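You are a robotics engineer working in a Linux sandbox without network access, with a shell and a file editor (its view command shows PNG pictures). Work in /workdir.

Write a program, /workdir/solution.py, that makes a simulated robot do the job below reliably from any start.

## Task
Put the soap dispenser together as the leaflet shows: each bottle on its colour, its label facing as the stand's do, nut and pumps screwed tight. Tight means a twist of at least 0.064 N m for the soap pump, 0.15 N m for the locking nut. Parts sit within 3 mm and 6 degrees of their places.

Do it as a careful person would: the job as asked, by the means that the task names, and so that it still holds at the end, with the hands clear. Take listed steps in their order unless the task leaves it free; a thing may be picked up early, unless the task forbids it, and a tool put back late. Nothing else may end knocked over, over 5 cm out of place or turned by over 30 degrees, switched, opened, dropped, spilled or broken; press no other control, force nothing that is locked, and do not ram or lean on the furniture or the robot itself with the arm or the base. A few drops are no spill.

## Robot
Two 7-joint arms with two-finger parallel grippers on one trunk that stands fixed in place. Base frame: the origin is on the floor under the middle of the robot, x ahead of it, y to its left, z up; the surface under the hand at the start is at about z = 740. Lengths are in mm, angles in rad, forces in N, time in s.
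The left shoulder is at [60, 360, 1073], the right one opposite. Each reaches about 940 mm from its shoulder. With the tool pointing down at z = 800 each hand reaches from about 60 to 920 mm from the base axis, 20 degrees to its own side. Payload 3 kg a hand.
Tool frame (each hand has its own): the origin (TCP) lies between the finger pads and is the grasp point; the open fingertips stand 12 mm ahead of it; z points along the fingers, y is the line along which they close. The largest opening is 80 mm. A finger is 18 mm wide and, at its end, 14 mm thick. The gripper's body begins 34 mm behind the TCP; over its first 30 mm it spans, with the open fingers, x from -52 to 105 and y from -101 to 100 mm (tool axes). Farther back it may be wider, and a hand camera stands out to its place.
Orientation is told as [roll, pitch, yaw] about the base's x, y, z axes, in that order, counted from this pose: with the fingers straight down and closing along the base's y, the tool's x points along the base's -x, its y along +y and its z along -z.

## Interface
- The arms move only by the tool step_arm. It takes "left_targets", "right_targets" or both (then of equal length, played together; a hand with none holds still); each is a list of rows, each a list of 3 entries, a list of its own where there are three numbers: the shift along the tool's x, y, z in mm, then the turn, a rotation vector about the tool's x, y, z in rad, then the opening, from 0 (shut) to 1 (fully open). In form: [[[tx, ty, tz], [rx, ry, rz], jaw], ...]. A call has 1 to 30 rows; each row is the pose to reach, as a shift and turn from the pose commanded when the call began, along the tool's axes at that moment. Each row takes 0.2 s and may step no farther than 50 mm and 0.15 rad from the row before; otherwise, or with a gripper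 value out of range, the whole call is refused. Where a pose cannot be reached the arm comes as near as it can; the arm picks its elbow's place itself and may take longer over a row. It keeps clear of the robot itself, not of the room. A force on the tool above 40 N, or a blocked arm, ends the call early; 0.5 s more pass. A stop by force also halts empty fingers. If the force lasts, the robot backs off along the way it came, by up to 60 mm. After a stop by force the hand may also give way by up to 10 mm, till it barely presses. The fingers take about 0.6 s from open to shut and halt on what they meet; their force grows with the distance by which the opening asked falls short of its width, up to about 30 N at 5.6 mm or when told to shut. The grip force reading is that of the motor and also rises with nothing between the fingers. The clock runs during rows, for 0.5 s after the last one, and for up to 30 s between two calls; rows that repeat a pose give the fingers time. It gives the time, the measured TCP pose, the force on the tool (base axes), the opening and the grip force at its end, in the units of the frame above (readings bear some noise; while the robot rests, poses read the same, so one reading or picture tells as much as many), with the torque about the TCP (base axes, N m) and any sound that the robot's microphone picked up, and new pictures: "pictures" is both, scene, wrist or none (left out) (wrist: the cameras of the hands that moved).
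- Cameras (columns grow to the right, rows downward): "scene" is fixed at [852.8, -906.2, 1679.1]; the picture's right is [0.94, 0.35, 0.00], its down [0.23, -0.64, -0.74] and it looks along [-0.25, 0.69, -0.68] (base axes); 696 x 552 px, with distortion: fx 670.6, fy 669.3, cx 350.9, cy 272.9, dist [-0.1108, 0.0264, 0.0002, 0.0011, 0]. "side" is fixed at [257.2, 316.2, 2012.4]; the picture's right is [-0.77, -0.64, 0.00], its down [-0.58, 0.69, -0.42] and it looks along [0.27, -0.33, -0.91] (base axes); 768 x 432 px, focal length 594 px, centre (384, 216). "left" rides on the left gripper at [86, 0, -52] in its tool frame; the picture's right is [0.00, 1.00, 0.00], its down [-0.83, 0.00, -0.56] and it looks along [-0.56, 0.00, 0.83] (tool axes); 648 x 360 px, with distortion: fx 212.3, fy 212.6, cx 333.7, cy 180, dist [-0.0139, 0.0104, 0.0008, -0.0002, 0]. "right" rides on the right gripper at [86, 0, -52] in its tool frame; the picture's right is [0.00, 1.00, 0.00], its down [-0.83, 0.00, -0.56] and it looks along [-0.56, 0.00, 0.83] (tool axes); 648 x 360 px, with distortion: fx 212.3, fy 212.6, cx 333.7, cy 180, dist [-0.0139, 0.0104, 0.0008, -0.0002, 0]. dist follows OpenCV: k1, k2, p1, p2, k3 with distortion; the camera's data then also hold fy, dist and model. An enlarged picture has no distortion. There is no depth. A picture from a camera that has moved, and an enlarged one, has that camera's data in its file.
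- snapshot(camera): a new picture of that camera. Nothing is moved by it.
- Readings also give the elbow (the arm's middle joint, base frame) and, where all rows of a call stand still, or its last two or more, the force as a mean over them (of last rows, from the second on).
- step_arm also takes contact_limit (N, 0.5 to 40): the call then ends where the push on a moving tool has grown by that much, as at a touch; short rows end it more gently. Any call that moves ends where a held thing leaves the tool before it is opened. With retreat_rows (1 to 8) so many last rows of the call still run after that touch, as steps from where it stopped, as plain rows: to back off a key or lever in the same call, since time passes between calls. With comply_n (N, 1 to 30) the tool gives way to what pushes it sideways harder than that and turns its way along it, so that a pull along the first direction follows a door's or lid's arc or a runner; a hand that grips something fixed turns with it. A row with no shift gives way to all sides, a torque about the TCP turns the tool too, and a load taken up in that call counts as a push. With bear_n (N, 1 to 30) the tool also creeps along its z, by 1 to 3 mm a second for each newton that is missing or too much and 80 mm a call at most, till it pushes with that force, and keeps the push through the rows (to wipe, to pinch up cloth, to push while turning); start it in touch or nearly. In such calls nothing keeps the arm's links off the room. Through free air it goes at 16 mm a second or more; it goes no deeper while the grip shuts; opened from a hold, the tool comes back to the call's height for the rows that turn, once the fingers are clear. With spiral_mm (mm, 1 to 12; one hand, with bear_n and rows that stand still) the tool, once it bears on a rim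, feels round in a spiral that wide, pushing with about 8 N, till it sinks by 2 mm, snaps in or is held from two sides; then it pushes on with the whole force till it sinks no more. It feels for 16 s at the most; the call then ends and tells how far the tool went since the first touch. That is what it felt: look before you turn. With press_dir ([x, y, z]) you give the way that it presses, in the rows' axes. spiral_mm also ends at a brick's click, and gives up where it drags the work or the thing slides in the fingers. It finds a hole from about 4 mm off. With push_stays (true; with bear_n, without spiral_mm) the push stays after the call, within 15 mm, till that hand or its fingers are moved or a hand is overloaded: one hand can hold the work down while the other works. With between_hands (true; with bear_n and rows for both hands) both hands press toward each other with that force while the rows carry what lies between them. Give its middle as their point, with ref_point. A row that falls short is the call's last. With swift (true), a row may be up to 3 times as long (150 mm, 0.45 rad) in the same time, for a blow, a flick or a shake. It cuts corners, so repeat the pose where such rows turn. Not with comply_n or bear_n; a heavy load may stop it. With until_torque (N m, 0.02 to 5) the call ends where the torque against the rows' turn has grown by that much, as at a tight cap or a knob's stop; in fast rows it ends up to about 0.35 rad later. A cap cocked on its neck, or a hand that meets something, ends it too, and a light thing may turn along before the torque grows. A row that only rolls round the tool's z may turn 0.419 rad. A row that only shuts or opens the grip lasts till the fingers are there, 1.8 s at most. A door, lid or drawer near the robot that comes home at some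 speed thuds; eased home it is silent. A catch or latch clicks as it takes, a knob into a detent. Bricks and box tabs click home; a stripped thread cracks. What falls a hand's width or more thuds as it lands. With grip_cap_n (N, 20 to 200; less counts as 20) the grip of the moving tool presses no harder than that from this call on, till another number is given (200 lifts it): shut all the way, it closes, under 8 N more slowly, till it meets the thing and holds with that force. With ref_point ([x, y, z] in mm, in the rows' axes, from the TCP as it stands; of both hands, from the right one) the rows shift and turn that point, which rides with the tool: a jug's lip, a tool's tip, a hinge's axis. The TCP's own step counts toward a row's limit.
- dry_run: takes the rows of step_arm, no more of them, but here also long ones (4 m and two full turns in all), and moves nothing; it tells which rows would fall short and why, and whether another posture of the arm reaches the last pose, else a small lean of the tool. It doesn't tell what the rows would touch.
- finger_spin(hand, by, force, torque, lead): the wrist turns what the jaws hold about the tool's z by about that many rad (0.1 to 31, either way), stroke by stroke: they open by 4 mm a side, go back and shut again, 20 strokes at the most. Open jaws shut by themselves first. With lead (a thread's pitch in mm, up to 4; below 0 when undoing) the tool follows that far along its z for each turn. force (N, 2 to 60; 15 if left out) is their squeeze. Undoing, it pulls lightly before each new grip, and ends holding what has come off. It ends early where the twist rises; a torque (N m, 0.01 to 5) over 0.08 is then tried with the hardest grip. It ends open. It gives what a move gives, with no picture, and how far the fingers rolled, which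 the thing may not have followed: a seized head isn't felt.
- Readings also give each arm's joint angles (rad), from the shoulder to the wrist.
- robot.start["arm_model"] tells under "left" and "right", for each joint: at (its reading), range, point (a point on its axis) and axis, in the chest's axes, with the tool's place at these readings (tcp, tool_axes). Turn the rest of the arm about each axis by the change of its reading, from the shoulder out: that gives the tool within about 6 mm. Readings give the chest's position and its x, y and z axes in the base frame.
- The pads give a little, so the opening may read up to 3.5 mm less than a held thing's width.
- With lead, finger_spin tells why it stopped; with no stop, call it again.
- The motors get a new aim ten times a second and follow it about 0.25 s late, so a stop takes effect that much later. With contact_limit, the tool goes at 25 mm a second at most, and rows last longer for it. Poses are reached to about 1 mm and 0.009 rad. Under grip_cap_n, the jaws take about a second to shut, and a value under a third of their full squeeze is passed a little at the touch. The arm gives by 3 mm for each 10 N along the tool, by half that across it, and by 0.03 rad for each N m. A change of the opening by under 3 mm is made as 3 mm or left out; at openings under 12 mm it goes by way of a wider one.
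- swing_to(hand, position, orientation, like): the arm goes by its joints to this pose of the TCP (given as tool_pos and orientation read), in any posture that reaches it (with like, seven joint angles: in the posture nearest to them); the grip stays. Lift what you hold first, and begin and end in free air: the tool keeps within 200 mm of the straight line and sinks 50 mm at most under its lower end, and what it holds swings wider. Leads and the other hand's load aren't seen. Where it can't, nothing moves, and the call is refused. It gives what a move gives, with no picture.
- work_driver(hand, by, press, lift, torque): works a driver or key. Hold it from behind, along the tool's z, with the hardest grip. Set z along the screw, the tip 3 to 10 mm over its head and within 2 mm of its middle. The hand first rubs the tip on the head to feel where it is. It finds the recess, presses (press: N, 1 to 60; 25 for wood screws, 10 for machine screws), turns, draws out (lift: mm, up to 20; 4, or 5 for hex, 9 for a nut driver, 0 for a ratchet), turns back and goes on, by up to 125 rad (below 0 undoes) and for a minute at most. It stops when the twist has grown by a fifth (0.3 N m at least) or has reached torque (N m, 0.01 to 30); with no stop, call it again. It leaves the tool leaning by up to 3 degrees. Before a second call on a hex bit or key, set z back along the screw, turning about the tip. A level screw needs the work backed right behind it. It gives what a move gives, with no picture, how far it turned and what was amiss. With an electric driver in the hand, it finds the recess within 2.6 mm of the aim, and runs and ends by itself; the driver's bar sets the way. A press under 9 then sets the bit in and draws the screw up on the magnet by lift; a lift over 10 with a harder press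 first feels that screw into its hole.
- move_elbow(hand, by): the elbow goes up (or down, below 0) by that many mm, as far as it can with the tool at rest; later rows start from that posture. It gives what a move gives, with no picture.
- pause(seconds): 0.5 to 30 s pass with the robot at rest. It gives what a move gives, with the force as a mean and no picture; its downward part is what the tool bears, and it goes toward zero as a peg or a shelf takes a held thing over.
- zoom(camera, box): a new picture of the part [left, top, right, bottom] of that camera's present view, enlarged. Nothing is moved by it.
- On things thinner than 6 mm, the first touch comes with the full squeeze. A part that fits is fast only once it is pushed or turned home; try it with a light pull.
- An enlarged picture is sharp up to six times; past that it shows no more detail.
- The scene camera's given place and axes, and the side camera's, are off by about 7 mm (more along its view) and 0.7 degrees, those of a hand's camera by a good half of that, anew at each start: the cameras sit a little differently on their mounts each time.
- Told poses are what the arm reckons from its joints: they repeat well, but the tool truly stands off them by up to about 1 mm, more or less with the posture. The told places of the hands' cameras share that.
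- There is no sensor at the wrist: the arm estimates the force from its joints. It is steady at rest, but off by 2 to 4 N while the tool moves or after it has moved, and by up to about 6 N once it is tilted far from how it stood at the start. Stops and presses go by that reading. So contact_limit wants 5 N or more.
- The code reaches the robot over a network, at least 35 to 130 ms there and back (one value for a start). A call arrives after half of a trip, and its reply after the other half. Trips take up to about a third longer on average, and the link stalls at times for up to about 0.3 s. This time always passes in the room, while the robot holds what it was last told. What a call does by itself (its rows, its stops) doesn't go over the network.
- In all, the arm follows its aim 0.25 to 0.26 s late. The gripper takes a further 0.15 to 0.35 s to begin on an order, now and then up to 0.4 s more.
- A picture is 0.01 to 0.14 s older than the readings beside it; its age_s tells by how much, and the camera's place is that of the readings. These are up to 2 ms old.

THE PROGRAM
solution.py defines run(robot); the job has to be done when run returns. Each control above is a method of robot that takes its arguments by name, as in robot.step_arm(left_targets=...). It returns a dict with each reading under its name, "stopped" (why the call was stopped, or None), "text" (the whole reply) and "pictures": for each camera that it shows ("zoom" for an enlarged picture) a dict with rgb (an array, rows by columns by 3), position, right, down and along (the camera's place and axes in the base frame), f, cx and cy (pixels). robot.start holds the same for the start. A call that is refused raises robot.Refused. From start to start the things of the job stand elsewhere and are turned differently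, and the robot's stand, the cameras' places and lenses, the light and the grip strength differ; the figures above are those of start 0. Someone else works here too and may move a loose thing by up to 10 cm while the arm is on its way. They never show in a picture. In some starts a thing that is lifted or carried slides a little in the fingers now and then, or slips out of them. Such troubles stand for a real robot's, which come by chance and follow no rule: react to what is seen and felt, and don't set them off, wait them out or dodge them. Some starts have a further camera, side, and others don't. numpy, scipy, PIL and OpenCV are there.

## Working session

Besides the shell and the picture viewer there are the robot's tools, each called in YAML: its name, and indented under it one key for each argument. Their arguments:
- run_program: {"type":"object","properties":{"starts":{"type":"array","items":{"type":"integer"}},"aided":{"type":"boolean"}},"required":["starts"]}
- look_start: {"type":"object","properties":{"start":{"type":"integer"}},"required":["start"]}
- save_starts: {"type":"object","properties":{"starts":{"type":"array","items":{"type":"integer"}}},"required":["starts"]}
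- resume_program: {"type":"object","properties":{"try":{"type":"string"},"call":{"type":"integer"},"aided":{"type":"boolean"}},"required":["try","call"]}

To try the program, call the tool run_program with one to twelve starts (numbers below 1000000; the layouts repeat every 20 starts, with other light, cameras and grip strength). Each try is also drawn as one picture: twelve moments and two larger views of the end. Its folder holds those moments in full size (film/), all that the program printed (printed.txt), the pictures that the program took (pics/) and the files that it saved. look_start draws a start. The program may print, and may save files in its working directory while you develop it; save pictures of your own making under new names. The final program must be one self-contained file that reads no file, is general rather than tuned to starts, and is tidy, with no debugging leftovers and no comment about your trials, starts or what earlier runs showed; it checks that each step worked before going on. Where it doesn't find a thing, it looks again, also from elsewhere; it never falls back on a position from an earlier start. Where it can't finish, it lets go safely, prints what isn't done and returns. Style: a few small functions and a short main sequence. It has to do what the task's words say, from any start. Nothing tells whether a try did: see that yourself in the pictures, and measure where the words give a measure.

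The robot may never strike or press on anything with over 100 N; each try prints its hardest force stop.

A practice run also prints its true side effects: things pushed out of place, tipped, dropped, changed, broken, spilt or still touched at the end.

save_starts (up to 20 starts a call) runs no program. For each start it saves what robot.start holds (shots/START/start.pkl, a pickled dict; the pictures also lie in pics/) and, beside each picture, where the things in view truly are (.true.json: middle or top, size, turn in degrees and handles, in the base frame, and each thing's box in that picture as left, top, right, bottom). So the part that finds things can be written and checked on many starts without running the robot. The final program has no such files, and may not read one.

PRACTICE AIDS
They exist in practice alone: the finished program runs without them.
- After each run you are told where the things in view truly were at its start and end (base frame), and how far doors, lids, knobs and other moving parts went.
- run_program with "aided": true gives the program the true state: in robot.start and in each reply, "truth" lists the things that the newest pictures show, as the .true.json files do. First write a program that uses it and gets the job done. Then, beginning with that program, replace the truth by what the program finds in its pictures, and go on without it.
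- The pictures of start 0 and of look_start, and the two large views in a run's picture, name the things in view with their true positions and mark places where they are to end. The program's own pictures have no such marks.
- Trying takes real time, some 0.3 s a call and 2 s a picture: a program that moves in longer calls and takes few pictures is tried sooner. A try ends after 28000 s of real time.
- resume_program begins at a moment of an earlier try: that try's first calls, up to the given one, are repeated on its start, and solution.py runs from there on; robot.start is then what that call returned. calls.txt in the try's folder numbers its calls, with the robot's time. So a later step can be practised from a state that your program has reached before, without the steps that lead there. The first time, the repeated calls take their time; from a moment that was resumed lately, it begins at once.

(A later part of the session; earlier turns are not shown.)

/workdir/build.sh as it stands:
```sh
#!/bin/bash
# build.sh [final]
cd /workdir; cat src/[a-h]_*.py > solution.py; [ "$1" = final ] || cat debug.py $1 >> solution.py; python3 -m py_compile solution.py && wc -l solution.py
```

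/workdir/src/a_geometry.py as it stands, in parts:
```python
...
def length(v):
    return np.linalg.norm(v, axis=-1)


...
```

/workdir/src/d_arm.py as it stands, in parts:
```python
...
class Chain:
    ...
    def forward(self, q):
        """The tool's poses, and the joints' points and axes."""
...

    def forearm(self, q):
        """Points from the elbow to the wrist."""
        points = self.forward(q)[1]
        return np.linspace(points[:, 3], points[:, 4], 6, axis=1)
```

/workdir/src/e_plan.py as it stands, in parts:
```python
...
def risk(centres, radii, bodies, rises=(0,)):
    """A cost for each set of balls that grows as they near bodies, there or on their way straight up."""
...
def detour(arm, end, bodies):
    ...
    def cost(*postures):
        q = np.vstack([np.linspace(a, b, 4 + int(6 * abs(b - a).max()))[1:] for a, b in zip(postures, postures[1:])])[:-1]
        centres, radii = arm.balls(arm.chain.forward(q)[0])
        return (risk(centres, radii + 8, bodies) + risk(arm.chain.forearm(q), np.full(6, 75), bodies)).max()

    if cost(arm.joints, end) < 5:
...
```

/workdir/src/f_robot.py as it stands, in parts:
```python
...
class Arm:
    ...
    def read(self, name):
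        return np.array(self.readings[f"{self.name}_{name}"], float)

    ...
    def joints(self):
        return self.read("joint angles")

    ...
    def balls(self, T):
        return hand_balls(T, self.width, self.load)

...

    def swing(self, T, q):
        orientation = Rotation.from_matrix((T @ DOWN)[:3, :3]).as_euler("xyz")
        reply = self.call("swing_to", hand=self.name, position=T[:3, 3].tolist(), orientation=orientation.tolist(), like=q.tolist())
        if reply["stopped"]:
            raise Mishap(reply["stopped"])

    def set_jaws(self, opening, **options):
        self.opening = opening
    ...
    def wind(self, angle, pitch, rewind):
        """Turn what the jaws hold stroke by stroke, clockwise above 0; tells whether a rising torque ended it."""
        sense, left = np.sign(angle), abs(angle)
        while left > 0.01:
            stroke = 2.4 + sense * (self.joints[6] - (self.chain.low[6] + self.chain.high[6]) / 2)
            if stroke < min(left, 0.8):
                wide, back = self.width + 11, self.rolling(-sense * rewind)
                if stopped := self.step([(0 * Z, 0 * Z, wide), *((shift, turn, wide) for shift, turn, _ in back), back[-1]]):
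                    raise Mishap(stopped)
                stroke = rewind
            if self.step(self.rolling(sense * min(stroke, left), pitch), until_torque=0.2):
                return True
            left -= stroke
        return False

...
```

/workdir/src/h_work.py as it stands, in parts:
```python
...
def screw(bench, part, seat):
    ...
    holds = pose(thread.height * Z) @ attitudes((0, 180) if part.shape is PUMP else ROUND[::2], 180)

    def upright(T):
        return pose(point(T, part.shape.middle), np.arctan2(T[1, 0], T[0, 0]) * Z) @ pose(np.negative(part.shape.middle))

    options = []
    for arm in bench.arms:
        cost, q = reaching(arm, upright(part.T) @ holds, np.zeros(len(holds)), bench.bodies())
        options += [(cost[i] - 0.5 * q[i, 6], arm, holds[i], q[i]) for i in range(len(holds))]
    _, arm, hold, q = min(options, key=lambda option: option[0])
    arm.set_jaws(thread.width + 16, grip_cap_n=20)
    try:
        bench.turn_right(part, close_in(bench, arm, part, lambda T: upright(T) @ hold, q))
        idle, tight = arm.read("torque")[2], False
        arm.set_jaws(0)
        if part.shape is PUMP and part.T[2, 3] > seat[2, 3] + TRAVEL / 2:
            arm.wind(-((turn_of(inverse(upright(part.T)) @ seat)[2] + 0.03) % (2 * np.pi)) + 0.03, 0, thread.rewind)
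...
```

```bash
cd /workdir && python3 - <<'E'
def sub(f,a,b):
    s=open('src/'+f).read();assert a in s,(f,a);open('src/'+f,'w').write(s.replace(a,b))
sub('d_arm.py','''    def forearm(self, q):''','''    def wound(self, q):
        """How far the wrist stands clockwise of the middle of its range."""
        return (q[..., 6] - (self.low[6] + self.high[6]) / 2) * (self.axes[6] @ self.tool[:, 2])

    def forearm(self, q):''')
sub('f_robot.py','stroke = 2.4 + sense * (self.joints[6] - (self.chain.low[6] + self.chain.high[6]) / 2)','stroke = 2.4 - sense * self.chain.wound(self.joints)')
sub('h_work.py','cost[i] - 0.5 * q[i, 6]','cost[i] + 0.5 * arm.chain.wound(q[i])')
sub('f_robot.py','''    def swing(self, T, q):
''','''    def swing(self, T, q):
        """Go by the joints; a wide swing is made in halves."""
        middle = (self.joints + q) / 2
        halfway = self.chain.forward(middle[None])[0][0]
        if length((halfway - (self.T + T) / 2)[:3, 3]) > 120:
            self.swing(halfway, middle)
''')
sub('e_plan.py','''        centres, radii = arm.balls(arm.chain.forward(q)[0])
        return (risk(centres, radii + 8, bodies) + risk(arm.chain.forearm(q), np.full(6, 75), bodies)).max()
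''','''        tools = arm.chain.forward(q)[0]
        centres, radii = arm.balls(tools)
        sag = tools[[0, -1], 2, 3].min() - tools[:, 2, 3]
        return (risk(centres, radii + 8, bodies) + risk(arm.chain.forearm(q), np.full(6, 75), bodies) + sag.clip(0) / 5).max()
''')
E
cat > ed.py <<'E'
def sub(f,a,b):
    import glob
    f=glob.glob('/workdir/src/'+f+'_*.py')[0] if len(f)==1 else f
    s=open(f).read();assert a in s,(f,a);open(f,'w').write(s.replace(a,b))
E
python3 mock.py
```

```text
0 ye:l42/0 bl:l42/35 bl:l42/0 gr:l42/0 ba:l52/0 nu:r24/3| pu:r30/4| pu:r41/30 pu:r30/45| pu:r41/30 pu:r30/45|  sim642 pics121 cpu16
1 gr:l42/6* ye:l42/0 bl:l42/25 bl:l42/0 gr:l42/25 gr:l42/0 ba:l52/0 nu:l24/2| pu:l30/25| pu:r30/25 pu:r30/45| pu:r41/15 pu:r30/15|  sim771 pics131 cpu29
2 nu:l24/16 pu:r45/1 ye:l42/0 bl:l42/35 bl:l42/0 gr:l42/0 ba:l52/0 nu:r24/0| pu:l30/45| pu:r13/0 pu:r30/45| pu:r30/45|  sim751 pics126 cpu20
3 ye:r42/0 bl:r42/0 gr:l42/0 ba:r52/0 nu:r24/2| pu:r30/25| pu:l30/0 pu:r30/45| pu:l41/15 pu:r30/45|  sim674 pics116 cpu19
4 ye:l42/0 bl:l42/0 gr:l42/0 ba:l52/0 nu:r24/17| pu:l30/25 pu:l30/25| pu:r41/30 pu:r30/45| pu:r41/1 pu:r30/45|  sim689 pics121 cpu18
5 ye:l42/26 bl:l42/0 gr:l42/0 ba:l52/0 nu:l24/2| pu:r30/15 pu:r30/45| pu:r41/0 pu:r30/45| pu:r41/30 pu:r30/35|  sim669 pics121 cpu18
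6 ye:r42/0 bl:r42/15 bl:r42/0 gr:l42/0 ba:l52/0 nu:l24/36| pu:r30/16| pu:r30/5| pu:r30/16| SWING(r0,d109,s84)  sim621 pics111 cpu18
7 ye:l42/0 bl:l42/0 gr:l42/0 ba:l52/0 nu:l24/5| pu:l30/21| pu:l5/3 pu:r30/45| pu:r41/30 pu:r30/45|  sim661 pics116 cpu17
8 pu:r41/30 nu:r24/4* ba:l52/0 SEARCH SEARCH SEARCH SEARCH SEARCH MISHAP(getting at the pump: it takes too many m) Stopped, getting at the pump: it takes too many moves. Not fitted: locking bar, yellow bottle, blue  sim258 pics107 cpu19
9 pu:l41/16 ye:r42/16 bl:l42/0 gr:l42/1 ba:l52/0 nu:l24/46| pu:l30/35| pu:r30/15| pu:l30/45|  sim656 pics111 cpu18
10 ye:l42/0 bl:l42/0 gr:l42/1 ba:l52/0 nu:l24/35| pu:r41/30 pu:r30/15| pu:r41/30 pu:r30/45| pu:r41/4 pu:r30/45|  sim665 pics121 cpu17
11 ye:l42/0 bl:l42/36 gr:l42/1 ba:l52/0 nu:r24/22| pu:l30/0 pu:l30/25| pu:l41/6* pu:r30/45| pu:r30/6* pu:r30/45|  sim683 pics121 cpu27
12 ye:l42/0 bl:l42/20 bl:l42/0 gr:l42/0 ba:r52/0 nu:r24/21| pu:r30/35 pu:r30/15| pu:r41/30 pu:r30/45| pu:r45/8* pu:r30/45|  sim710 pics126 cpu21
13 ye:l42/26 bl:l42/0 gr:l42/1 ba:l52/0 nu:l24/1| pu:r30/25| pu:r30/24| pu:r41/2 pu:r30/45|  sim622 pics111 cpu19
14 ba:r52/0 ye:l42/0 bl:l42/0 gr:l42/0 ba:r52/0 nu:r24/2| pu:r41/15 pu:r30/45| pu:r41/30 pu:r30/45| pu:r30/23* pu:r30/45|  sim705 pics126 cpu24
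15 ye:l42/0 bl:l42/1 gr:l42/25 gr:l42/0 ba:l52/0 nu:l24/32| pu:r30/25| pu:r30/43| pu:r41/15 pu:r30/45|  sim650 pics116 cpu14
16 nu:r24/9 ye:r42/36 ye:l42/0 bl:l42/0 gr:l42/0 gr:l42/8 ba:l52/0 nu:r24/0| pu:l30/26| pu:r30/35 pu:l30/45| pu:r30/45|  sim728 pics126 cpu21
17 ba:r52/0 ye:l42/0 bl:l42/0 gr:r22/0 ba:r52/0 nu:r24/2| pu:l30/24| pu:r41/30 pu:r30/15| pu:r13/13* pu:r30/45|  sim704 pics121 cpu22
18 pu:r41/60 pu:r13/14 pu:r30/0 pu:r30/0 pu:r30/0 pu:r30/0 pu:r30/0 pu:r30/0 MISHAP(getting at the pump: it takes too many m) Stopped, getting at the pump: it takes too many moves. Not fitted: locking bar, yellow bottle, blue  sim303 pics82 cpu16
19 ye:r42/35 bl:l42/0 gr:l42/0 ba:l52/0 nu:l24/45| pu:l5/0 pu:r30/45| pu:l41/5* pu:r30/45| pu:r41/30 pu:r30/45|  sim707 pics121 cpu22
```

```bash
cd /workdir && ./build.sh
```

```text
1369 solution.py
```

run_program:
  starts: [0,6,7]
  aided: true

```text
start 0: the program ran to its end; ended at 825 s after 647 calls; force stops 0; side effects: none; picture: runs/015_start0/film.png
truly, at the start (base frame, mm): yellow dispenser bottle middle [670.0, 245.0, 811.0], turned 125.0 degrees; blue dispenser bottle middle [376.0, -123.0, 761.0], turned 19.0 degrees; green dispenser bottle middle [746.0, 110.0, 811.0], turned -130.0 degrees; locking bar middle [535.0, -40.0, 758.0], turned -90.0 degrees; soap pump middle [769.0, -301.0, 754.0], turned 60.0 degrees; soap pump middle [662.0, -229.0, 812.0], turned -143.0 degrees; soap pump middle [604.0, -302.0, 764.0], turned 58.0 degrees; locking nut middle [461.0, -271.0, 748.0], turned 126.0 degrees; dispenser stand middle [655.0, -40.0, 813.0], turned -90.0 degrees; dispenser work board middle [625.0, -40.0, 784.0], turned -90.0 degrees; soap dispenser leaflet middle [891.0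, -16.0, 873.0], turned -91.0 degrees
truly, at the end (base frame, mm): yellow dispenser bottle middle [655.0, 21.0, 821.0], turned -90.0 degrees; blue dispenser bottle middle [654.0, -40.0, 821.0], turned -90.0 degrees; green dispenser bottle middle [654.0, -101.0, 821.0], turned -90.0 degrees; locking bar middle [655.0, -40.0, 857.0], turned -90.0 degrees; soap pump middle [769.0, -301.0, 754.0], turned 60.0 degrees; soap pump middle [514.0, -460.0, 753.0], turned -144.0 degrees; soap pump middle [402.0, 77.0, 754.0], turned 147.0 degrees; locking nut middle [655.0, -158.0, 873.0], turned 156.0 degrees
truly, parts that move: iron heat dial turns from 0 (shut) to 270 (open) degrees: 0 at the start, 0 to 0 on the way, 0 at the end
Stopped, fitting the locking nut: the locking nut isn't to be seen. Not fitted: locking nut, pump, pump, pump.
t 825.1 calls 647 mishaps 10

start 6: the program ran to its end; ended at 1016 s after 697 calls; force stops 0; side effects: none; picture: runs/015_start6/film.png
truly, at the start (base frame, mm): yellow dispenser bottle middle [486.0, 229.0, 811.0], turned -170.0 degrees; blue dispenser bottle middle [382.0, 57.0, 761.0], turned 66.0 degrees; green dispenser bottle middle [753.0, 211.0, 811.0], turned -145.0 degrees; locking bar middle [535.0, 10.0, 758.0], turned -90.0 degrees; soap pump middle [724.0, -148.0, 764.0], turned 108.0 degrees; soap pump middle [575.0, -227.0, 812.0], turned -157.0 degrees; soap pump middle [464.0, -258.0, 764.0], turned 127.0 degrees; locking nut middle [464.0, -96.0, 754.0], turned -171.0 degrees; dispenser work board middle [625.0, 10.0, 784.0], turned -90.0 degrees; dispenser stand middle [655.0, 10.0, 813.0], turned -90.0 degrees; soap dispenser leaflet middle [895.0, 10.0, 873.0], turned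 -90.0 degrees
truly, at the end (base frame, mm): yellow dispenser bottle middle [655.0, 72.0, 821.0], turned -92.0 degrees; blue dispenser bottle middle [655.0, 10.0, 821.0], turned -91.0 degrees; green dispenser bottle middle [655.0, -52.0, 821.0], turned -92.0 degrees; locking bar middle [655.0, 11.0, 857.0], turned -90.0 degrees; soap pump middle [657.0, -49.0, 850.0], turned 141.0 degrees; soap pump middle [657.0, 13.0, 850.0], turned 147.0 degrees; soap pump middle [658.0, 74.0, 850.0], turned 126.0 degrees; locking nut middle [655.0, -108.0, 873.0], turned -123.0 degrees
truly, parts that move: iron heat dial turns from 0 (shut) to 270 (open) degrees: 0 at the start, 0 to 0 on the way, 0 at the end
The dispenser is assembled.
t 1016.0 calls 697 mishaps 5

start 7: the program ran to its end; ended at 599 s after 405 calls; force stops 0; side effects: none; picture: runs/015_start7/film.png
truly, at the start (base frame, mm): yellow dispenser bottle middle [638.0, 361.0, 811.0], turned 51.0 degrees; blue dispenser bottle middle [815.0, 396.0, 811.0], turned -38.0 degrees; green dispenser bottle middle [526.0, 337.0, 811.0], turned 47.0 degrees; locking bar middle [585.0, 110.0, 758.0], turned -90.0 degrees; soap pump middle [772.0, -81.0, 812.0], turned 166.0 degrees; soap pump middle [489.0, 3.0, 752.0], turned 157.0 degrees; soap pump middle [747.0, -171.0, 764.0], turned -103.0 degrees; locking nut middle [790.0, 13.0, 759.0], turned -172.0 degrees; dispenser stand middle [705.0, 110.0, 813.0], turned -90.0 degrees; dispenser work board middle [675.0, 110.0, 784.0], turned -90.0 degrees
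truly, at the end (base frame, mm): yellow dispenser bottle middle [705.0, 172.0, 821.0], turned -90.0 degrees; blue dispenser bottle middle [705.0, 110.0, 821.0], turned -91.0 degrees; green dispenser bottle middle [705.0, 48.0, 821.0], turned -90.0 degrees; locking bar middle [706.0, 110.0, 857.0], turned -90.0 degrees; soap pump middle [769.0, -19.0, 761.0], turned -171.0 degrees; soap pump middle [490.0, 3.0, 753.0], turned 156.0 degrees; soap pump middle [747.0, -171.0, 764.0], turned -104.0 degrees; locking nut middle [704.0, -8.0, 873.0], turned 112.0 degrees
truly, parts that move: iron heat dial turns from 0 (shut) to 270 (open) degrees: 0 at the start, 0 to 0 on the way, 0 at the end
Stopped, fitting the locking nut: the pump isn't where it was. Not fitted: locking nut, pump, pump, pump.
t 599.2 calls 405 mishaps 4
```

```bash
cd /workdir && grep -v '^[0-9]*  \.' runs/015_start6/log.txt | tr -s ' ' | cut -c1-170 | head -120
```

```text
38 calibrate [654.9 9.9 750.6] tilt0 yaw-0 d[ 2.3 1.4 -0. ] r[-0. -0. 0.3] 0.76 [array([ 0.6, 3.6, -0.5]), array([1. , 3.8, 0.6])] 10
38 spot leaflet True 0.39 [804.3 9.8 755.8] tilt30 yaw0 cpu 3.3
38 spot locking bar True 0.56 [547.6 10.1 766.1] tilt0 yaw-0 cpu 4.8
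38 spot yellow bottle True 0.46 [485.8 229.7 801.8] tilt0 yaw101 cpu 2.8
38 spot blue bottle True 0.42 [390.9 59. 761.8] tilt91 yaw29 cpu 3.0
38 spot green bottle True 0.32 [753.1 211.5 802.5] tilt0 yaw35 cpu 2.4
38 spot locking nut True 0.54 [464.6 -96.2 753.2] tilt36 yaw-142 cpu 5.8
38 spot pump True 0.59 [ 749.5 -142.4 766.2] tilt91 yaw-73 cpu 2.8
38 spot pump True 0.5 [ 486.2 -244.2 766.2] tilt91 yaw129 cpu 2.4
38 spot pump True 0.32 [ 575.7 -232.4 838.7] tilt5 yaw-41 cpu 1.9
38 orient [547.6 10.1 766.1] tilt0 yaw-0 sure 1.00
38 orient [485.8 229.7 801.8] tilt0 yaw-79 sure 1.27
38 orient [390.9 59. 761.8] tilt91 yaw-77 sure 0.48
38 orient [753.1 211.5 802.5] tilt0 yaw-55 sure 0.73
38 orient [464.6 -96.2 753.2] tilt36 yaw-142 sure 0.83
38 orient [ 749.5 -142.4 766.2] tilt91 yaw-72 sure 1.00
38 orient [ 486.2 -244.2 766.2] tilt91 yaw-52 sure 1.00
38 orient [ 575.7 -232.4 838.7] tilt5 yaw-68 sure 1.00
38 plan blue bottle stage 40 cpu 0.3 right w42 tilt1>0 off[0. 0. 0. 0. 0. 0.] cost 6.0 to [415. 270.1 761.1] tilt90 yaw-17
38 plan green bottle stage 48 cpu 0.3 left w42 tilt0>0 off[0. 0. 0. 0. 0. 0.] cost 3.5 to [635.1 409.9 790. ] tilt0 yaw-60
38 plan locking bar stage 16 cpu 0.2 right w52 tilt0>0 off[0. 9. 0. 0. 0. 0.] cost 7.2 to [415. 190.1 755. ] tilt0 yaw0
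38 plan locking nut stage 48 cpu 0.3 left w24 tilt36>0 off[0. 0. 0. 0. 0. 0.] cost 6.3 to [414.8 -69.9 747.5] tilt0 yaw-120
38 plan pump stage 43 cpu 0.3 right w30 tilt1>0 off[0. 0. 0. 0. 0. 0.] cost 5.2 to [ 634.6 -390.1 755. ] tilt90 yaw-83
38 plan pump stage 40 cpu 0.2 left w30 tilt50>35 off[0. 0. 0. 0. 0. 0.] cost 8.2 to [ 414.8 -109.9 755. ] tilt90 yaw2
38 plan pump stage 39 cpu 0.2 right w30 tilt16>15 off[0. 0. 0. 0. 0. 0.] cost 7.1 to [414.8 -49.9 755. ] tilt90 yaw-42
38 plan yellow bottle fit 1 cpu 0.2 right w42 tilt0>0 off[0. 0. 0. 0. 0. 0.] cost 4.2 to [654.9 71.9 811. ] tilt0 yaw-0
72 refit close_in yellow bottle v [43] share 0.7 [487.4 228.7 800.7] tilt0 yaw-80 d[ 1.6 -1. -1.1] r[-0.3 0.1 -0.5] TRUE [486.0, 229.0, 811.0] y-170 t0
74 refit close_in yellow bottle v [43, 44] share 0.69 [487.2 228.8 801. ] tilt0 yaw-80 d[-0.1 0.1 0.3] r[ 0. -0.2 -0.1] TRUE [486.0, 229.0, 811.0] y-170 t0
86 inhand yellow bottle v 45 share 0.7 [-1.4 -0.5 -0.5 0.3 0.5 -0.1] [656. 72.7 985.5] tilt1 yaw-0 TRUE [656.0, 71.0, 996.0] y-90 t0
90 inhand yellow bottle v 46 share 0.7 [-0.1 0.2 0.3 -0.1 0.1 -0.1] [654.5 71.3 855.8] tilt0 yaw-0 TRUE [654.0, 70.0, 866.0] y-90 t1
90 stand d[-0.2 -0.1 -0. ] r[-0. 0. 0.] share 0.54
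102 refit withdraw yellow bottle v [47, 48] share 0.66 [655. 72.2 810. ] tilt1 yaw-0 d[-0.4 -0.7 -1.2] r[-0.9 0. -0.3] TRUE [655.0, 71.0, 821.0] y-90 t0
102 orient [655. 72.2 810. ] tilt1 yaw-0 sure 0.00
102 INSTALL yellow bottle True
102 plan blue bottle fit 1 cpu 0.2 None
102 plan blue bottle stage 48 cpu 0.3 right w42 tilt16>75 off[0. 0. 0. 0. 0. 0.] cost 7.9 to [374.9 70.1 790. ] tilt0 yaw60
107 refit close_in blue bottle v [49] share 0.65 [393.9 58.7 763.1] tilt92 yaw-77 d[ 3. -0.3 1.3] r[ 0.3 -1.5 0. ] TRUE [382.0, 57.0, 761.0] y66 t90
110 refit close_in blue bottle v [49, 50] share 0.58 [393.1 58.3 761.3] tilt90 yaw-77 d[-0.8 -0.4 -1.8] r[-1. 2.3 -0.1] TRUE [382.0, 57.0, 761.0] y66 t90
124 MISHAP stopped (right hand): the held thing left the tool; the commanded pose is now the measured one
127 SEARCH blue bottle
149 spot blue bottle True 0.45 [444.2 220.5 761.6] tilt90 yaw164 cpu 1.9
149 orient [444.2 220.5 761.6] tilt90 yaw-16 sure 0.03
149 plan blue bottle fit 1 cpu 0.2 None
149 plan blue bottle stage 48 cpu 1.7 left w42 tilt15>75 off[-0.6 0.4 -0.7 -1.8 -0.7 0.4] cost 8.7 to [515.1 410. 790. ] tilt0 yaw-60
157 refit close_in blue bottle v [61] share 0.59 [443.7 219.8 761.1] tilt90 yaw-12 d[-0.5 -0.7 -0.5] r[-0.2 -0.7 0.3] TRUE [444.0, 231.0, 761.0] y-90 t90
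160 refit close_in blue bottle v [61, 62] share 0.57 [443.7 220.4 761.6] tilt89 yaw-51 d[0. 0.5 0.5] r[ 0.5 0.2 -0.2] TRUE [444.0, 231.0, 761.0] y-90 t90
173 inhand blue bottle v 63 share 0.57 [-2. 0.1 0.6 0.4 -0.6 -0.3] [516.1 409.7 983.2] tilt1 yaw-60 TRUE [516.0, 410.0, 995.0] y121 t1
188 refit withdraw blue bottle v [64, 65] share 0.59 [514.8 410.4 790.1] tilt0 yaw-60 d[-0.3 -0.2 1.3] r[-0.5 -0.3 0.4] TRUE [514.0, 411.0, 800.0] y120 t0
188 orient [514.8 410.4 790.1] tilt0 yaw-60 sure 0.00
188 INSTALL blue bottle False
188 plan blue bottle fit 1 cpu 0.3 left w42 tilt0>0 off[0. 0. 0. 0. 0. 0.] cost 4.5 to [654.9 9.9 811. ] tilt0 yaw-0
193 refit close_in blue bottle v [66] share 0.52 [513.1 410.4 790.2] tilt1 yaw-60 d[-1.7 -0. 0.1] r[ 0.5 -0.5 0.3] TRUE [514.0, 411.0, 800.0] y120 t0
196 refit close_in blue bottle v [66, 67] share 0.52 [512.3 409.8 790.5] tilt1 yaw-60 d[-0.8 -0.6 0.3] r[ 0.4 -0.6 -0. ] TRUE [514.0, 411.0, 800.0] y120 t0
205 MISHAP stopped in row 3 (left hand): the held thing left the tool; the commanded pose is now the measured one
208 SEARCH blue bottle
230 spot blue bottle True 0.28 [513.4 408.9 790.7] tilt0 yaw-149 cpu 1.4
230 orient [513.4 408.9 790.7] tilt0 yaw-149 sure 1.12
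230 plan blue bottle fit 1 cpu 0.2 left w42 tilt0>0 off[0. 0. 0. 0. 0. 0.] cost 4.8 to [654.9 9.9 811. ] tilt0 yaw-0
238 refit close_in blue bottle v [78] share 0.63 [513. 409.2 790.1] tilt0 yaw-149 d[-0.4 0.3 -0.6] r[-0.2 -0.4 -0.1] TRUE [514.0, 409.0, 800.0] y120 t0
240 refit close_in blue bottle v [78, 79] share 0.59 [513.2 409.3 791. ] tilt0 yaw-149 d[0.2 0.1 0.9] r[0.1 0.1 0.4] TRUE [514.0, 409.0, 800.0] y120 t0
254 MISHAP stopped (left hand): the held thing left the tool; the commanded pose is now the measured one
261 MISHAP the blue bottle has slipped
274 SEARCH blue bottle
293 spot blue bottle False -0.39 [513. 455.1 785.5] tilt0 yaw-149 cpu 1.2
331 spot blue bottle True 0.48 [659.3 190.2 777.4] tilt84 yaw-91 cpu 2.8
331 orient [659.3 190.2 777.4] tilt84 yaw89 sure 0.00
331 plan blue bottle fit 1 cpu 0.1 None
331 plan blue bottle stage 48 cpu 1.0 None
331 plan blue bottle stage 40 cpu 0.2 left w42 tilt31>25 off[0. 0. 0. 0. 0. 0.] cost 9.4 to [635.1 409.9 761.5] tilt90 yaw16
344 refit close_in blue bottle v [133] share 0.6 [659.5 189.1 777. ] tilt86 yaw86 d[ 0.2 -1.1 -0.4] r[1.9 0.2 0.3] TRUE [662.0, 180.0, 778.0] y16 t84
348 refit close_in blue bottle v [133, 134] share 0.59 [659.5 189.1 778.2] tilt85 yaw88 d[0. 0. 1.2] r[-0.1 -0.1 -0. ] TRUE [662.0, 180.0, 778.0] y16 t84
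360 inhand blue bottle v 135 share 0.73 [-1.9 0.1 0.7 0.2 -0.6 0.1] [635.8 408.3 957. ] tilt89 yaw34 TRUE [638.0, 401.0, 956.0] y16 t89
374 refit withdraw blue bottle v [136, 137] share 0.54 [634.8 412.5 762.2] tilt91 yaw-52 d[-1.4 2.5 -0.7] r[ 1.3 -0.9 -0. ] TRUE [638.0, 404.0, 761.0] y16 t90
374 orient [634.8 412.5 762.2] tilt91 yaw-52 sure 0.00
374 INSTALL blue bottle False
374 plan blue bottle fit 1 cpu 0.3 None
374 plan blue bottle stage 48 cpu 0.2 left w42 tilt36>55 off[0. 0. 0. 0. 0. 0.] cost 7.1 to [635.1 449.9 790. ] tilt0 yaw90
378 refit close_in blue bottle v [138] share 0.56 [633.9 412.9 763.7] tilt92 yaw-20 d[-0.9 0.4 1.5] r[0.3 2.8 0.4] TRUE [638.0, 404.0, 761.0] y16 t90
382 refit close_in blue bottle v [138, 139] share 0.58 [634.1 412.3 762. ] tilt90 yaw13 d[ 0.2 -0.7 -1.7] r[-2.1 -0.3 0.1] TRUE [638.0, 404.0, 761.0] y16 t90
394 inhand blue bottle v 140 share 0.64 [ 0.1 0.1 0.1 -1.2 -0.5 0.5] [636.6 449.6 985.4] tilt1 yaw91 TRUE [637.0, 450.0, 994.0] y2 t1
409 refit withdraw blue bottle v [141, 142] share 0.65 [636.1 450.1 790.4] tilt1 yaw92 d[ 0.4 -0.6 -1. ] r[-1.1 -0. 1.4] TRUE [636.0, 451.0, 800.0] y1 t0
409 orient [636.1 450.1 790.4] tilt1 yaw92 sure 0.00
409 INSTALL blue bottle False
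409 plan blue bottle fit 1 cpu 0.4 left w42 tilt1>0 off[0. 0. 0. 0. 0. 0.] cost 3.9 to [654.9 9.9 811. ] tilt0 yaw-0
414 refit close_in blue bottle v [143] share 0.58 [636.9 450.6 790.2] tilt1 yaw91 d[ 0.9 0.4 -0.2] r[ 1. 0.7 -0.6] TRUE [636.0, 451.0, 800.0] y1 t0
416 refit close_in blue bottle v [143, 144] share 0.57 [637. 450.6 790.2] tilt0 yaw91 d[ 0. 0.1 -0. ] r[-0. -0.5 -0.1] TRUE [636.0, 451.0, 800.0] y1 t0
428 inhand blue bottle v 145 share 0.64 [-1.3 0.1 -0.7 -0.1 0.5 -0.1] [655.1 8.5 985.7] tilt1 yaw-0 TRUE [655.0, 10.0, 995.0] y-90 t0
433 inhand blue bottle v 146 share 0.61 [-1.2 -0.2 0.1 0. -0.4 0.2] [654.3 8.8 856.7] tilt1 yaw-0 TRUE [654.0, 12.0, 866.0] y-90 t1
433 stand d[-0. -1.7 0.2] r[-0. 0. 0.] share 0.58
444 refit withdraw blue bottle v [147, 148] share 0.53 [654.7 8.9 811.4] tilt0 yaw-0 d[-0.6 -0.4 -0.5] r[ 0.7 -0.1 0. ] TRUE [655.0, 10.0, 821.0] y-90 t0
444 orient [654.7 8.9 811.4] tilt0 yaw-0 sure 0.00
444 INSTALL blue bottle True
444 plan green bottle fit 1 cpu 0.4 left w42 tilt0>0 off[0. 0. 0. 0. 0. 0.] cost 3.7 to [654.8 -52.1 811. ] tilt0 yaw-0
448 refit close_in green bottle v [149] share 0.51 [751.7 210.1 800.7] tilt0 yaw-55 d[-1.5 -1.3 -1.8] r[0.1 0.1 0. ] TRUE [753.0, 211.0, 811.0] y-145 t0
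449 refit close_in green bottle v [149, 150] share 0.5 [751.2 209.7 800.9] tilt1 yaw-55 d[-0.5 -0.4 0.2] r[ 0.4 -0.6 0.2] TRUE [753.0, 211.0, 811.0] y-145 t0
462 inhand green bottle v 151 share 0.59 [ 0.4 0.1 -0.9 -0.1 -0.4 0.1] [654.6 -52.5 985.5] tilt0 yaw-1 TRUE [655.0, -50.0, 995.0] y-90 t1
466 inhand green bottle v 152 share 0.56 [-0.8 0.1 0.1 0.1 -0.9 0.2] [655.4 -53.2 856.1] tilt1 yaw-0 TRUE [655.0, -50.0, 866.0] y-90 t1
466 stand d[ 0.4 -0.8 0.1] r[-0. -0. -0.] share 0.43
478 refit withdraw green bottle v [153, 154] share 0.58 [654.7 -52.4 811.3] tilt0 yaw0 d[-0.8 0.3 -0.9] r[0.7 0.1 0.4] TRUE [655.0, -51.0, 821.0] y-90 t0
478 orient [654.7 -52.4 811.3] tilt0 yaw0 sure 0.00
478 INSTALL green bottle True
478 plan locking bar fit 2 cpu 0.2 left w52 tilt0>0 off[-0. -9. -0. 0. 0. 0.] cost 7.1 to [667.9 9.9 864.5] tilt0 yaw-0
481 refit close_in locking bar v [155] share 0.79 [547.9 9.9 766.4] tilt0 yaw-0 d[ 0.3 -0.2 0.3] r[ 0. -0.2 -0. ] TRUE [535.0, 10.0, 758.0] y-90 t0
485 refit close_in locking bar v [155, 156] share 0.76 [547.9 9.7 767.2] tilt1 yaw-0 d[ 0. -0.2 0.8] r[ 0.1 -0.5 0.1] TRUE [535.0, 10.0, 758.0] y-90 t0
496 inhand locking bar v 157 share 0.66 [ 0.1 0.2 -0.7 0.2 -0.2 -0. ] [668.4 10. 950.6] tilt0 yaw-0 TRUE [655.0, 10.0, 941.0] y-90 t1
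499 inhand locking bar v 158 share 0.68 [ 0. 0.1 -0.1 0.4 -0.2 0. ] [667.4 9.5 909.5] tilt1 yaw-0 TRUE [654.0, 10.0, 901.0] y-90 t0
499 stand d[ 0. -0.8 0.1] r[-0. 0. 0.] share 0.70
521 refit withdraw locking bar v [159, 160] share 0.76 [669. 10.4 865.8] tilt0 yaw-0 d[-0.6 -0. 1.3] r[ 0.1 -0.6 0.1] TRUE [656.0, 11.0, 857.0] y-90 t0
521 orient [669. 10.4 865.8] tilt0 yaw-0 sure 1.00
521 INSTALL locking bar True
521 plan locking nut fit 24 cpu 0.5 left w24 tilt36>0 off[0. 0. 0. 0. 0. 0.] cost 6.2 to [ 654.8 -108.1 878.1] tilt0 yaw-90
526 refit close_in locking nut v [161] share 0.62 [463.9 -95.5 753. ] tilt34 yaw-139 d[-0.6 0.6 -0.1] r[2. 1.9 4.3] TRUE [464.0, -96.0, 754.0] y-170 t34
530 refit close_in locking nut v [161, 162] share 0.66 [463.8 -95.7 753. ] tilt34 yaw-137 d[-0.1 -0.2 -0.1] r[-0.7 0.3 1.5] TRUE [464.0, -96.0, 754.0] y-170 t34
540 inhand locking nut v 163 share 0.58 [-0.2 -0. 0.4 0.1 0.5 -0. ] [ 654.9 -108.4 942.1] tilt0 yaw-90 TRUE [656.0, -107.0, 943.0] y-118 t0
541 inhand locking nut v 164 share 0.53 [-0.2 0. -0. 0. 0.4 -0. ] [ 655. -108.4 923.2] tilt0 yaw-90 TRUE [656.0, -107.0, 924.0] y-118 t1
541 stand d[-0.4 -1.3 0.1] r[-0. -0. -0.] share 0.52
552 refit withdraw locking nut v [165, 166] share 0.64 [ 654.4 -108.4 878.3] tilt0 yaw-93 d[0.1 0.3 0.3] r[ 0.6 0.3 -3.3] TRUE [655.0, -108.0, 879.0] y-117 t0
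552 orient [ 654.4 -108.4 878.3] tilt180 yaw-93 sure 0.27
562 refit close_in locking nut v [167] share 0.65 [ 654.5 -108.2 878.4] tilt1 yaw-91 d[0.1 0.2 0.2] r[-1. -1.5 2.2] TRUE [655.0, -108.0, 879.0] y-117 t0
564 refit close_in locking nut v [167, 168] share 0.71 [ 654.5 -108.2 878.4] tilt2 yaw-88 d[-0. 0. 0.] r[-0.2 -0.2 2.9] TRUE [655.0, -108.0, 879.0] y-117 t0
```

```bash
cd /workdir && cat > lg.sh <<'E'
#!/bin/bash
# lg.sh run_start t0 t1 [width]
awk -v a=$2 -v b=$3 '$1>=a && $1<=b' /workdir/runs/$1/log.txt | tr -s ' ' | sed 's/; the commanded pose is now the measured one//; s/\[ /[/g; s/ \]/]/g; s/locking //; s/ bottle//' | cut -c1-${4:-170}
E
chmod +x lg.sh; ./lg.sh 015_start6 111 127; echo; ./lg.sh 015_start6 197 208; echo; ./lg.sh 015_start6 241 274; grep -h MISHAP runs/015_start[067]/log.txt | cut -c1-100
```

```text
111 . 90 r step_ 1 [365.3 51.9 810.7] F [-1.8 -0.8 0.6] Tz 0.04 w 51.0 j7 1.1
112 . 91 r step_ 1 [364.3 51.1 810.3] F [-0.5 -0.6 1.5] Tz 0.05 w 51.0 j7 1.1
113 . 92 r step_ 1 [365.1 51.5 810.4] F [-0.3 -1.1 1.3] Tz 0.1 w 51.0 j7 1.1
115 . 93 r step_ 10 contact_limit [364.8 52.2 764.5] F [-1.4 -0.2 0.7] Tz 0.12 w 51.0 j7 1.2
117 . 94 r step_ 1 [364.9 52.2 764.6] F [-1.7 -0.1 1.] Tz 0.1 w 42.0 j7 1.2
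118 . 95 r step_ 4 [364.7 52.2 810.] F [0.7 -2.2 -1.5] Tz -0.14 w 42.0 j7 1.1
120 . 96 r step_ 5 [365.1 52.7 960.1] F [-0.5 0.1 -1.9] Tz 0.0 w 42.0 j7 1.0
124 . 97 r swing 0 [372. 69.2 1008.6] F [-0.1 -3.8 -1.2] Tz 0.44 w 0.0 j7 -0.7 heard: thud stopped (right hand): the held thing left the tool
124 MISHAP stopped (right hand): the held thing left the tool
125 . 98 r step_ 1 [372.7 68.6 1008.7] F [-0.9 -3.8 -1.1] Tz 0.46 w 9.9 j7 -0.7
126 . 99 r step_ 1 [372.7 68.6 1008.7] F [-0.8 -3.8 -1.1] Tz 0.46 w 9.9 j7 -0.7
127 . 100 r step_ 1 [372.7 68.6 1008.7] F [-0.9 -3.8 -1.] Tz 0.47 w 9.9 j7 -0.7
127 SEARCH blue

197 . 148 l step_ 1 [511.1 410.1 880.2] F [1.1 -1.5 -1.3] Tz 0.01 w 51.0 j7 -2.7
198 . 149 l step_ 1 [511.5 408.4 878.] F [1.4 -3.3 0.2] Tz 0.02 w 51.0 j7 -2.7
199 . 150 l step_ 1 [511.4 410.2 880.2] F [1.6 -5. -0.2] Tz -0.03 w 51.0 j7 -2.7
202 . 151 l step_ 10 contact_limit [510.6 408.8 834.1] F [0.1 -2.6 0.1] Tz 0.07 w 51.0 j7 -2.7
204 . 152 l step_ 1 [510.7 408.7 834.] F [0.1 -2.6 -0.1] Tz 0.06 w 42.0 j7 -2.7
205 . 153 l step_ 3 [510.7 408.6 879.] F [2. -3.2 -2.4] Tz -0.02 w 0.0 j7 -2.7 stopped in row 3 (left hand): the held thing left the tool
205 MISHAP stopped in row 3 (left hand): the held thing left the tool
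206 . 154 l step_ 1 [510.7 408.4 879.2] F [1.9 -3.3 -2.3] Tz -0.02 w 9.9 j7 -2.7
207 . 155 l step_ 4 [510.5 408.7 924.1] F [0.3 -4.5 -1.8] Tz -0.17 w 9.9 j7 -2.7
208 . 156 l step_ 1 [510.2 409. 946.7] F [-1.1 -4.5 -2.] Tz -0.02 w 9.9 j7 -2.7
208 SEARCH blue

241 . 177 l step_ 1 [513.9 409.3 880.7] F [0.8 -3.1 -0.4] Tz 0.01 w 50.5 j7 1.8
242 . 178 l step_ 1 [513.2 409.3 879.8] F [0.5 -1.9 -0.2] Tz 0.06 w 50.5 j7 1.8
243 . 179 l step_ 1 [513.2 409.5 880.] F [0.6 -3.3 0.5] Tz 0.03 w 50.5 j7 1.8
245 . 180 l step_ 10 contact_limit [512.8 409.2 835.6] F [0.1 -1.9 -1.5] Tz 0.13 w 50.5 j7 1.6
247 . 181 l step_ 1 [513.2 408.9 835.2] F [0.6 -2.1 -0.7] Tz 0.15 w 41.5 j7 1.6
248 . 182 l step_ 3 [513.2 408.6 879.8] F [1.3 -3. -2.2] Tz -0.01 w 41.5 j7 1.8
250 . 183 l step_ 6 [512.4 454.1 1030.6] F [-0.6 -3.5 0.5] Tz -0.13 w 41.5 j7 2.1
254 . 184 l swing 0 [646.5 241.7 1067.8] F [0.1 -5.4 -2.5] Tz 0.02 w 17.4 j7 0.3 heard: thud stopped (left hand): the held thing left the tool
254 MISHAP stopped (left hand): the held thing left the tool
257 . 185 l step_ 12 [645.1 246.2 1243.6] F [0.8 -4.2 -0.1] Tz -0.08 w 0.0 j7 0.3
257 . 186 l step_ 1 [645.1 246.1 1243.2] F [0.7 -4.2 0.] Tz -0.09 w 0.0 j7 0.3
261 . 187 l swing 0 [513.4 454.8 1029.] F [0.3 -0.5 -2.1] Tz 0.11 w 0.0 j7 2.1
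261 MISHAP the blue has slipped
269 . 189 l step_ 29 contact_limit [513.1 455.4 830.1] F [0.6 -4.4 -0.9] Tz 0.08 w 0.0 j7 1.6
270 . 190 l step_ 1 [513. 455.5 830.1] F [0.6 -4.4 -0.9] Tz 0.08 w 9.9 j7 1.6
272 . 191 l step_ 4 [513.7 455. 874.2] F [0. -2.6 -0.2] Tz -0.01 w 9.9 j7 1.7
274 . 192 l step_ 3 [514.4 499. 947.] F [0.9 -3. -0.7] Tz -0.01 w 9.9 j7 1.8
274 SEARCH blue
260 MISHAP the hand met something on its way to the locking bar
272 MISHAP the locking bar isn't where it was
343 MISHAP stopped in row 4 (left hand): the held thing left the tool; the commanded pose is now the
348 MISHAP the locking bar has slipped
554 MISHAP the pump isn't where it was
586 MISHAP there is no room to take the pump this way
605 MISHAP stopped in row 4 (right hand): the held thing left the tool; the commanded pose is now th
760 MISHAP the locking nut isn't to be seen
818 MISHAP the locking nut isn't to be seen
818 MISHAP fitting the locking nut: the locking nut isn't to be seen
124 MISHAP stopped (right hand): the held thing left the tool; the commanded pose is now the measure
205 MISHAP stopped in row 3 (left hand): the held thing left the tool; the commanded pose is now the
254 MISHAP stopped (left hand): the held thing left the tool; the commanded pose is now the measured
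261 MISHAP the blue bottle has slipped
773 MISHAP the pump isn't where it was
224 MISHAP there is no room to take the locking nut this way
238 MISHAP the hand met something on its way to the locking nut
593 MISHAP the pump isn't where it was
596 MISHAP fitting the locking nut: the pump isn't where it was
```

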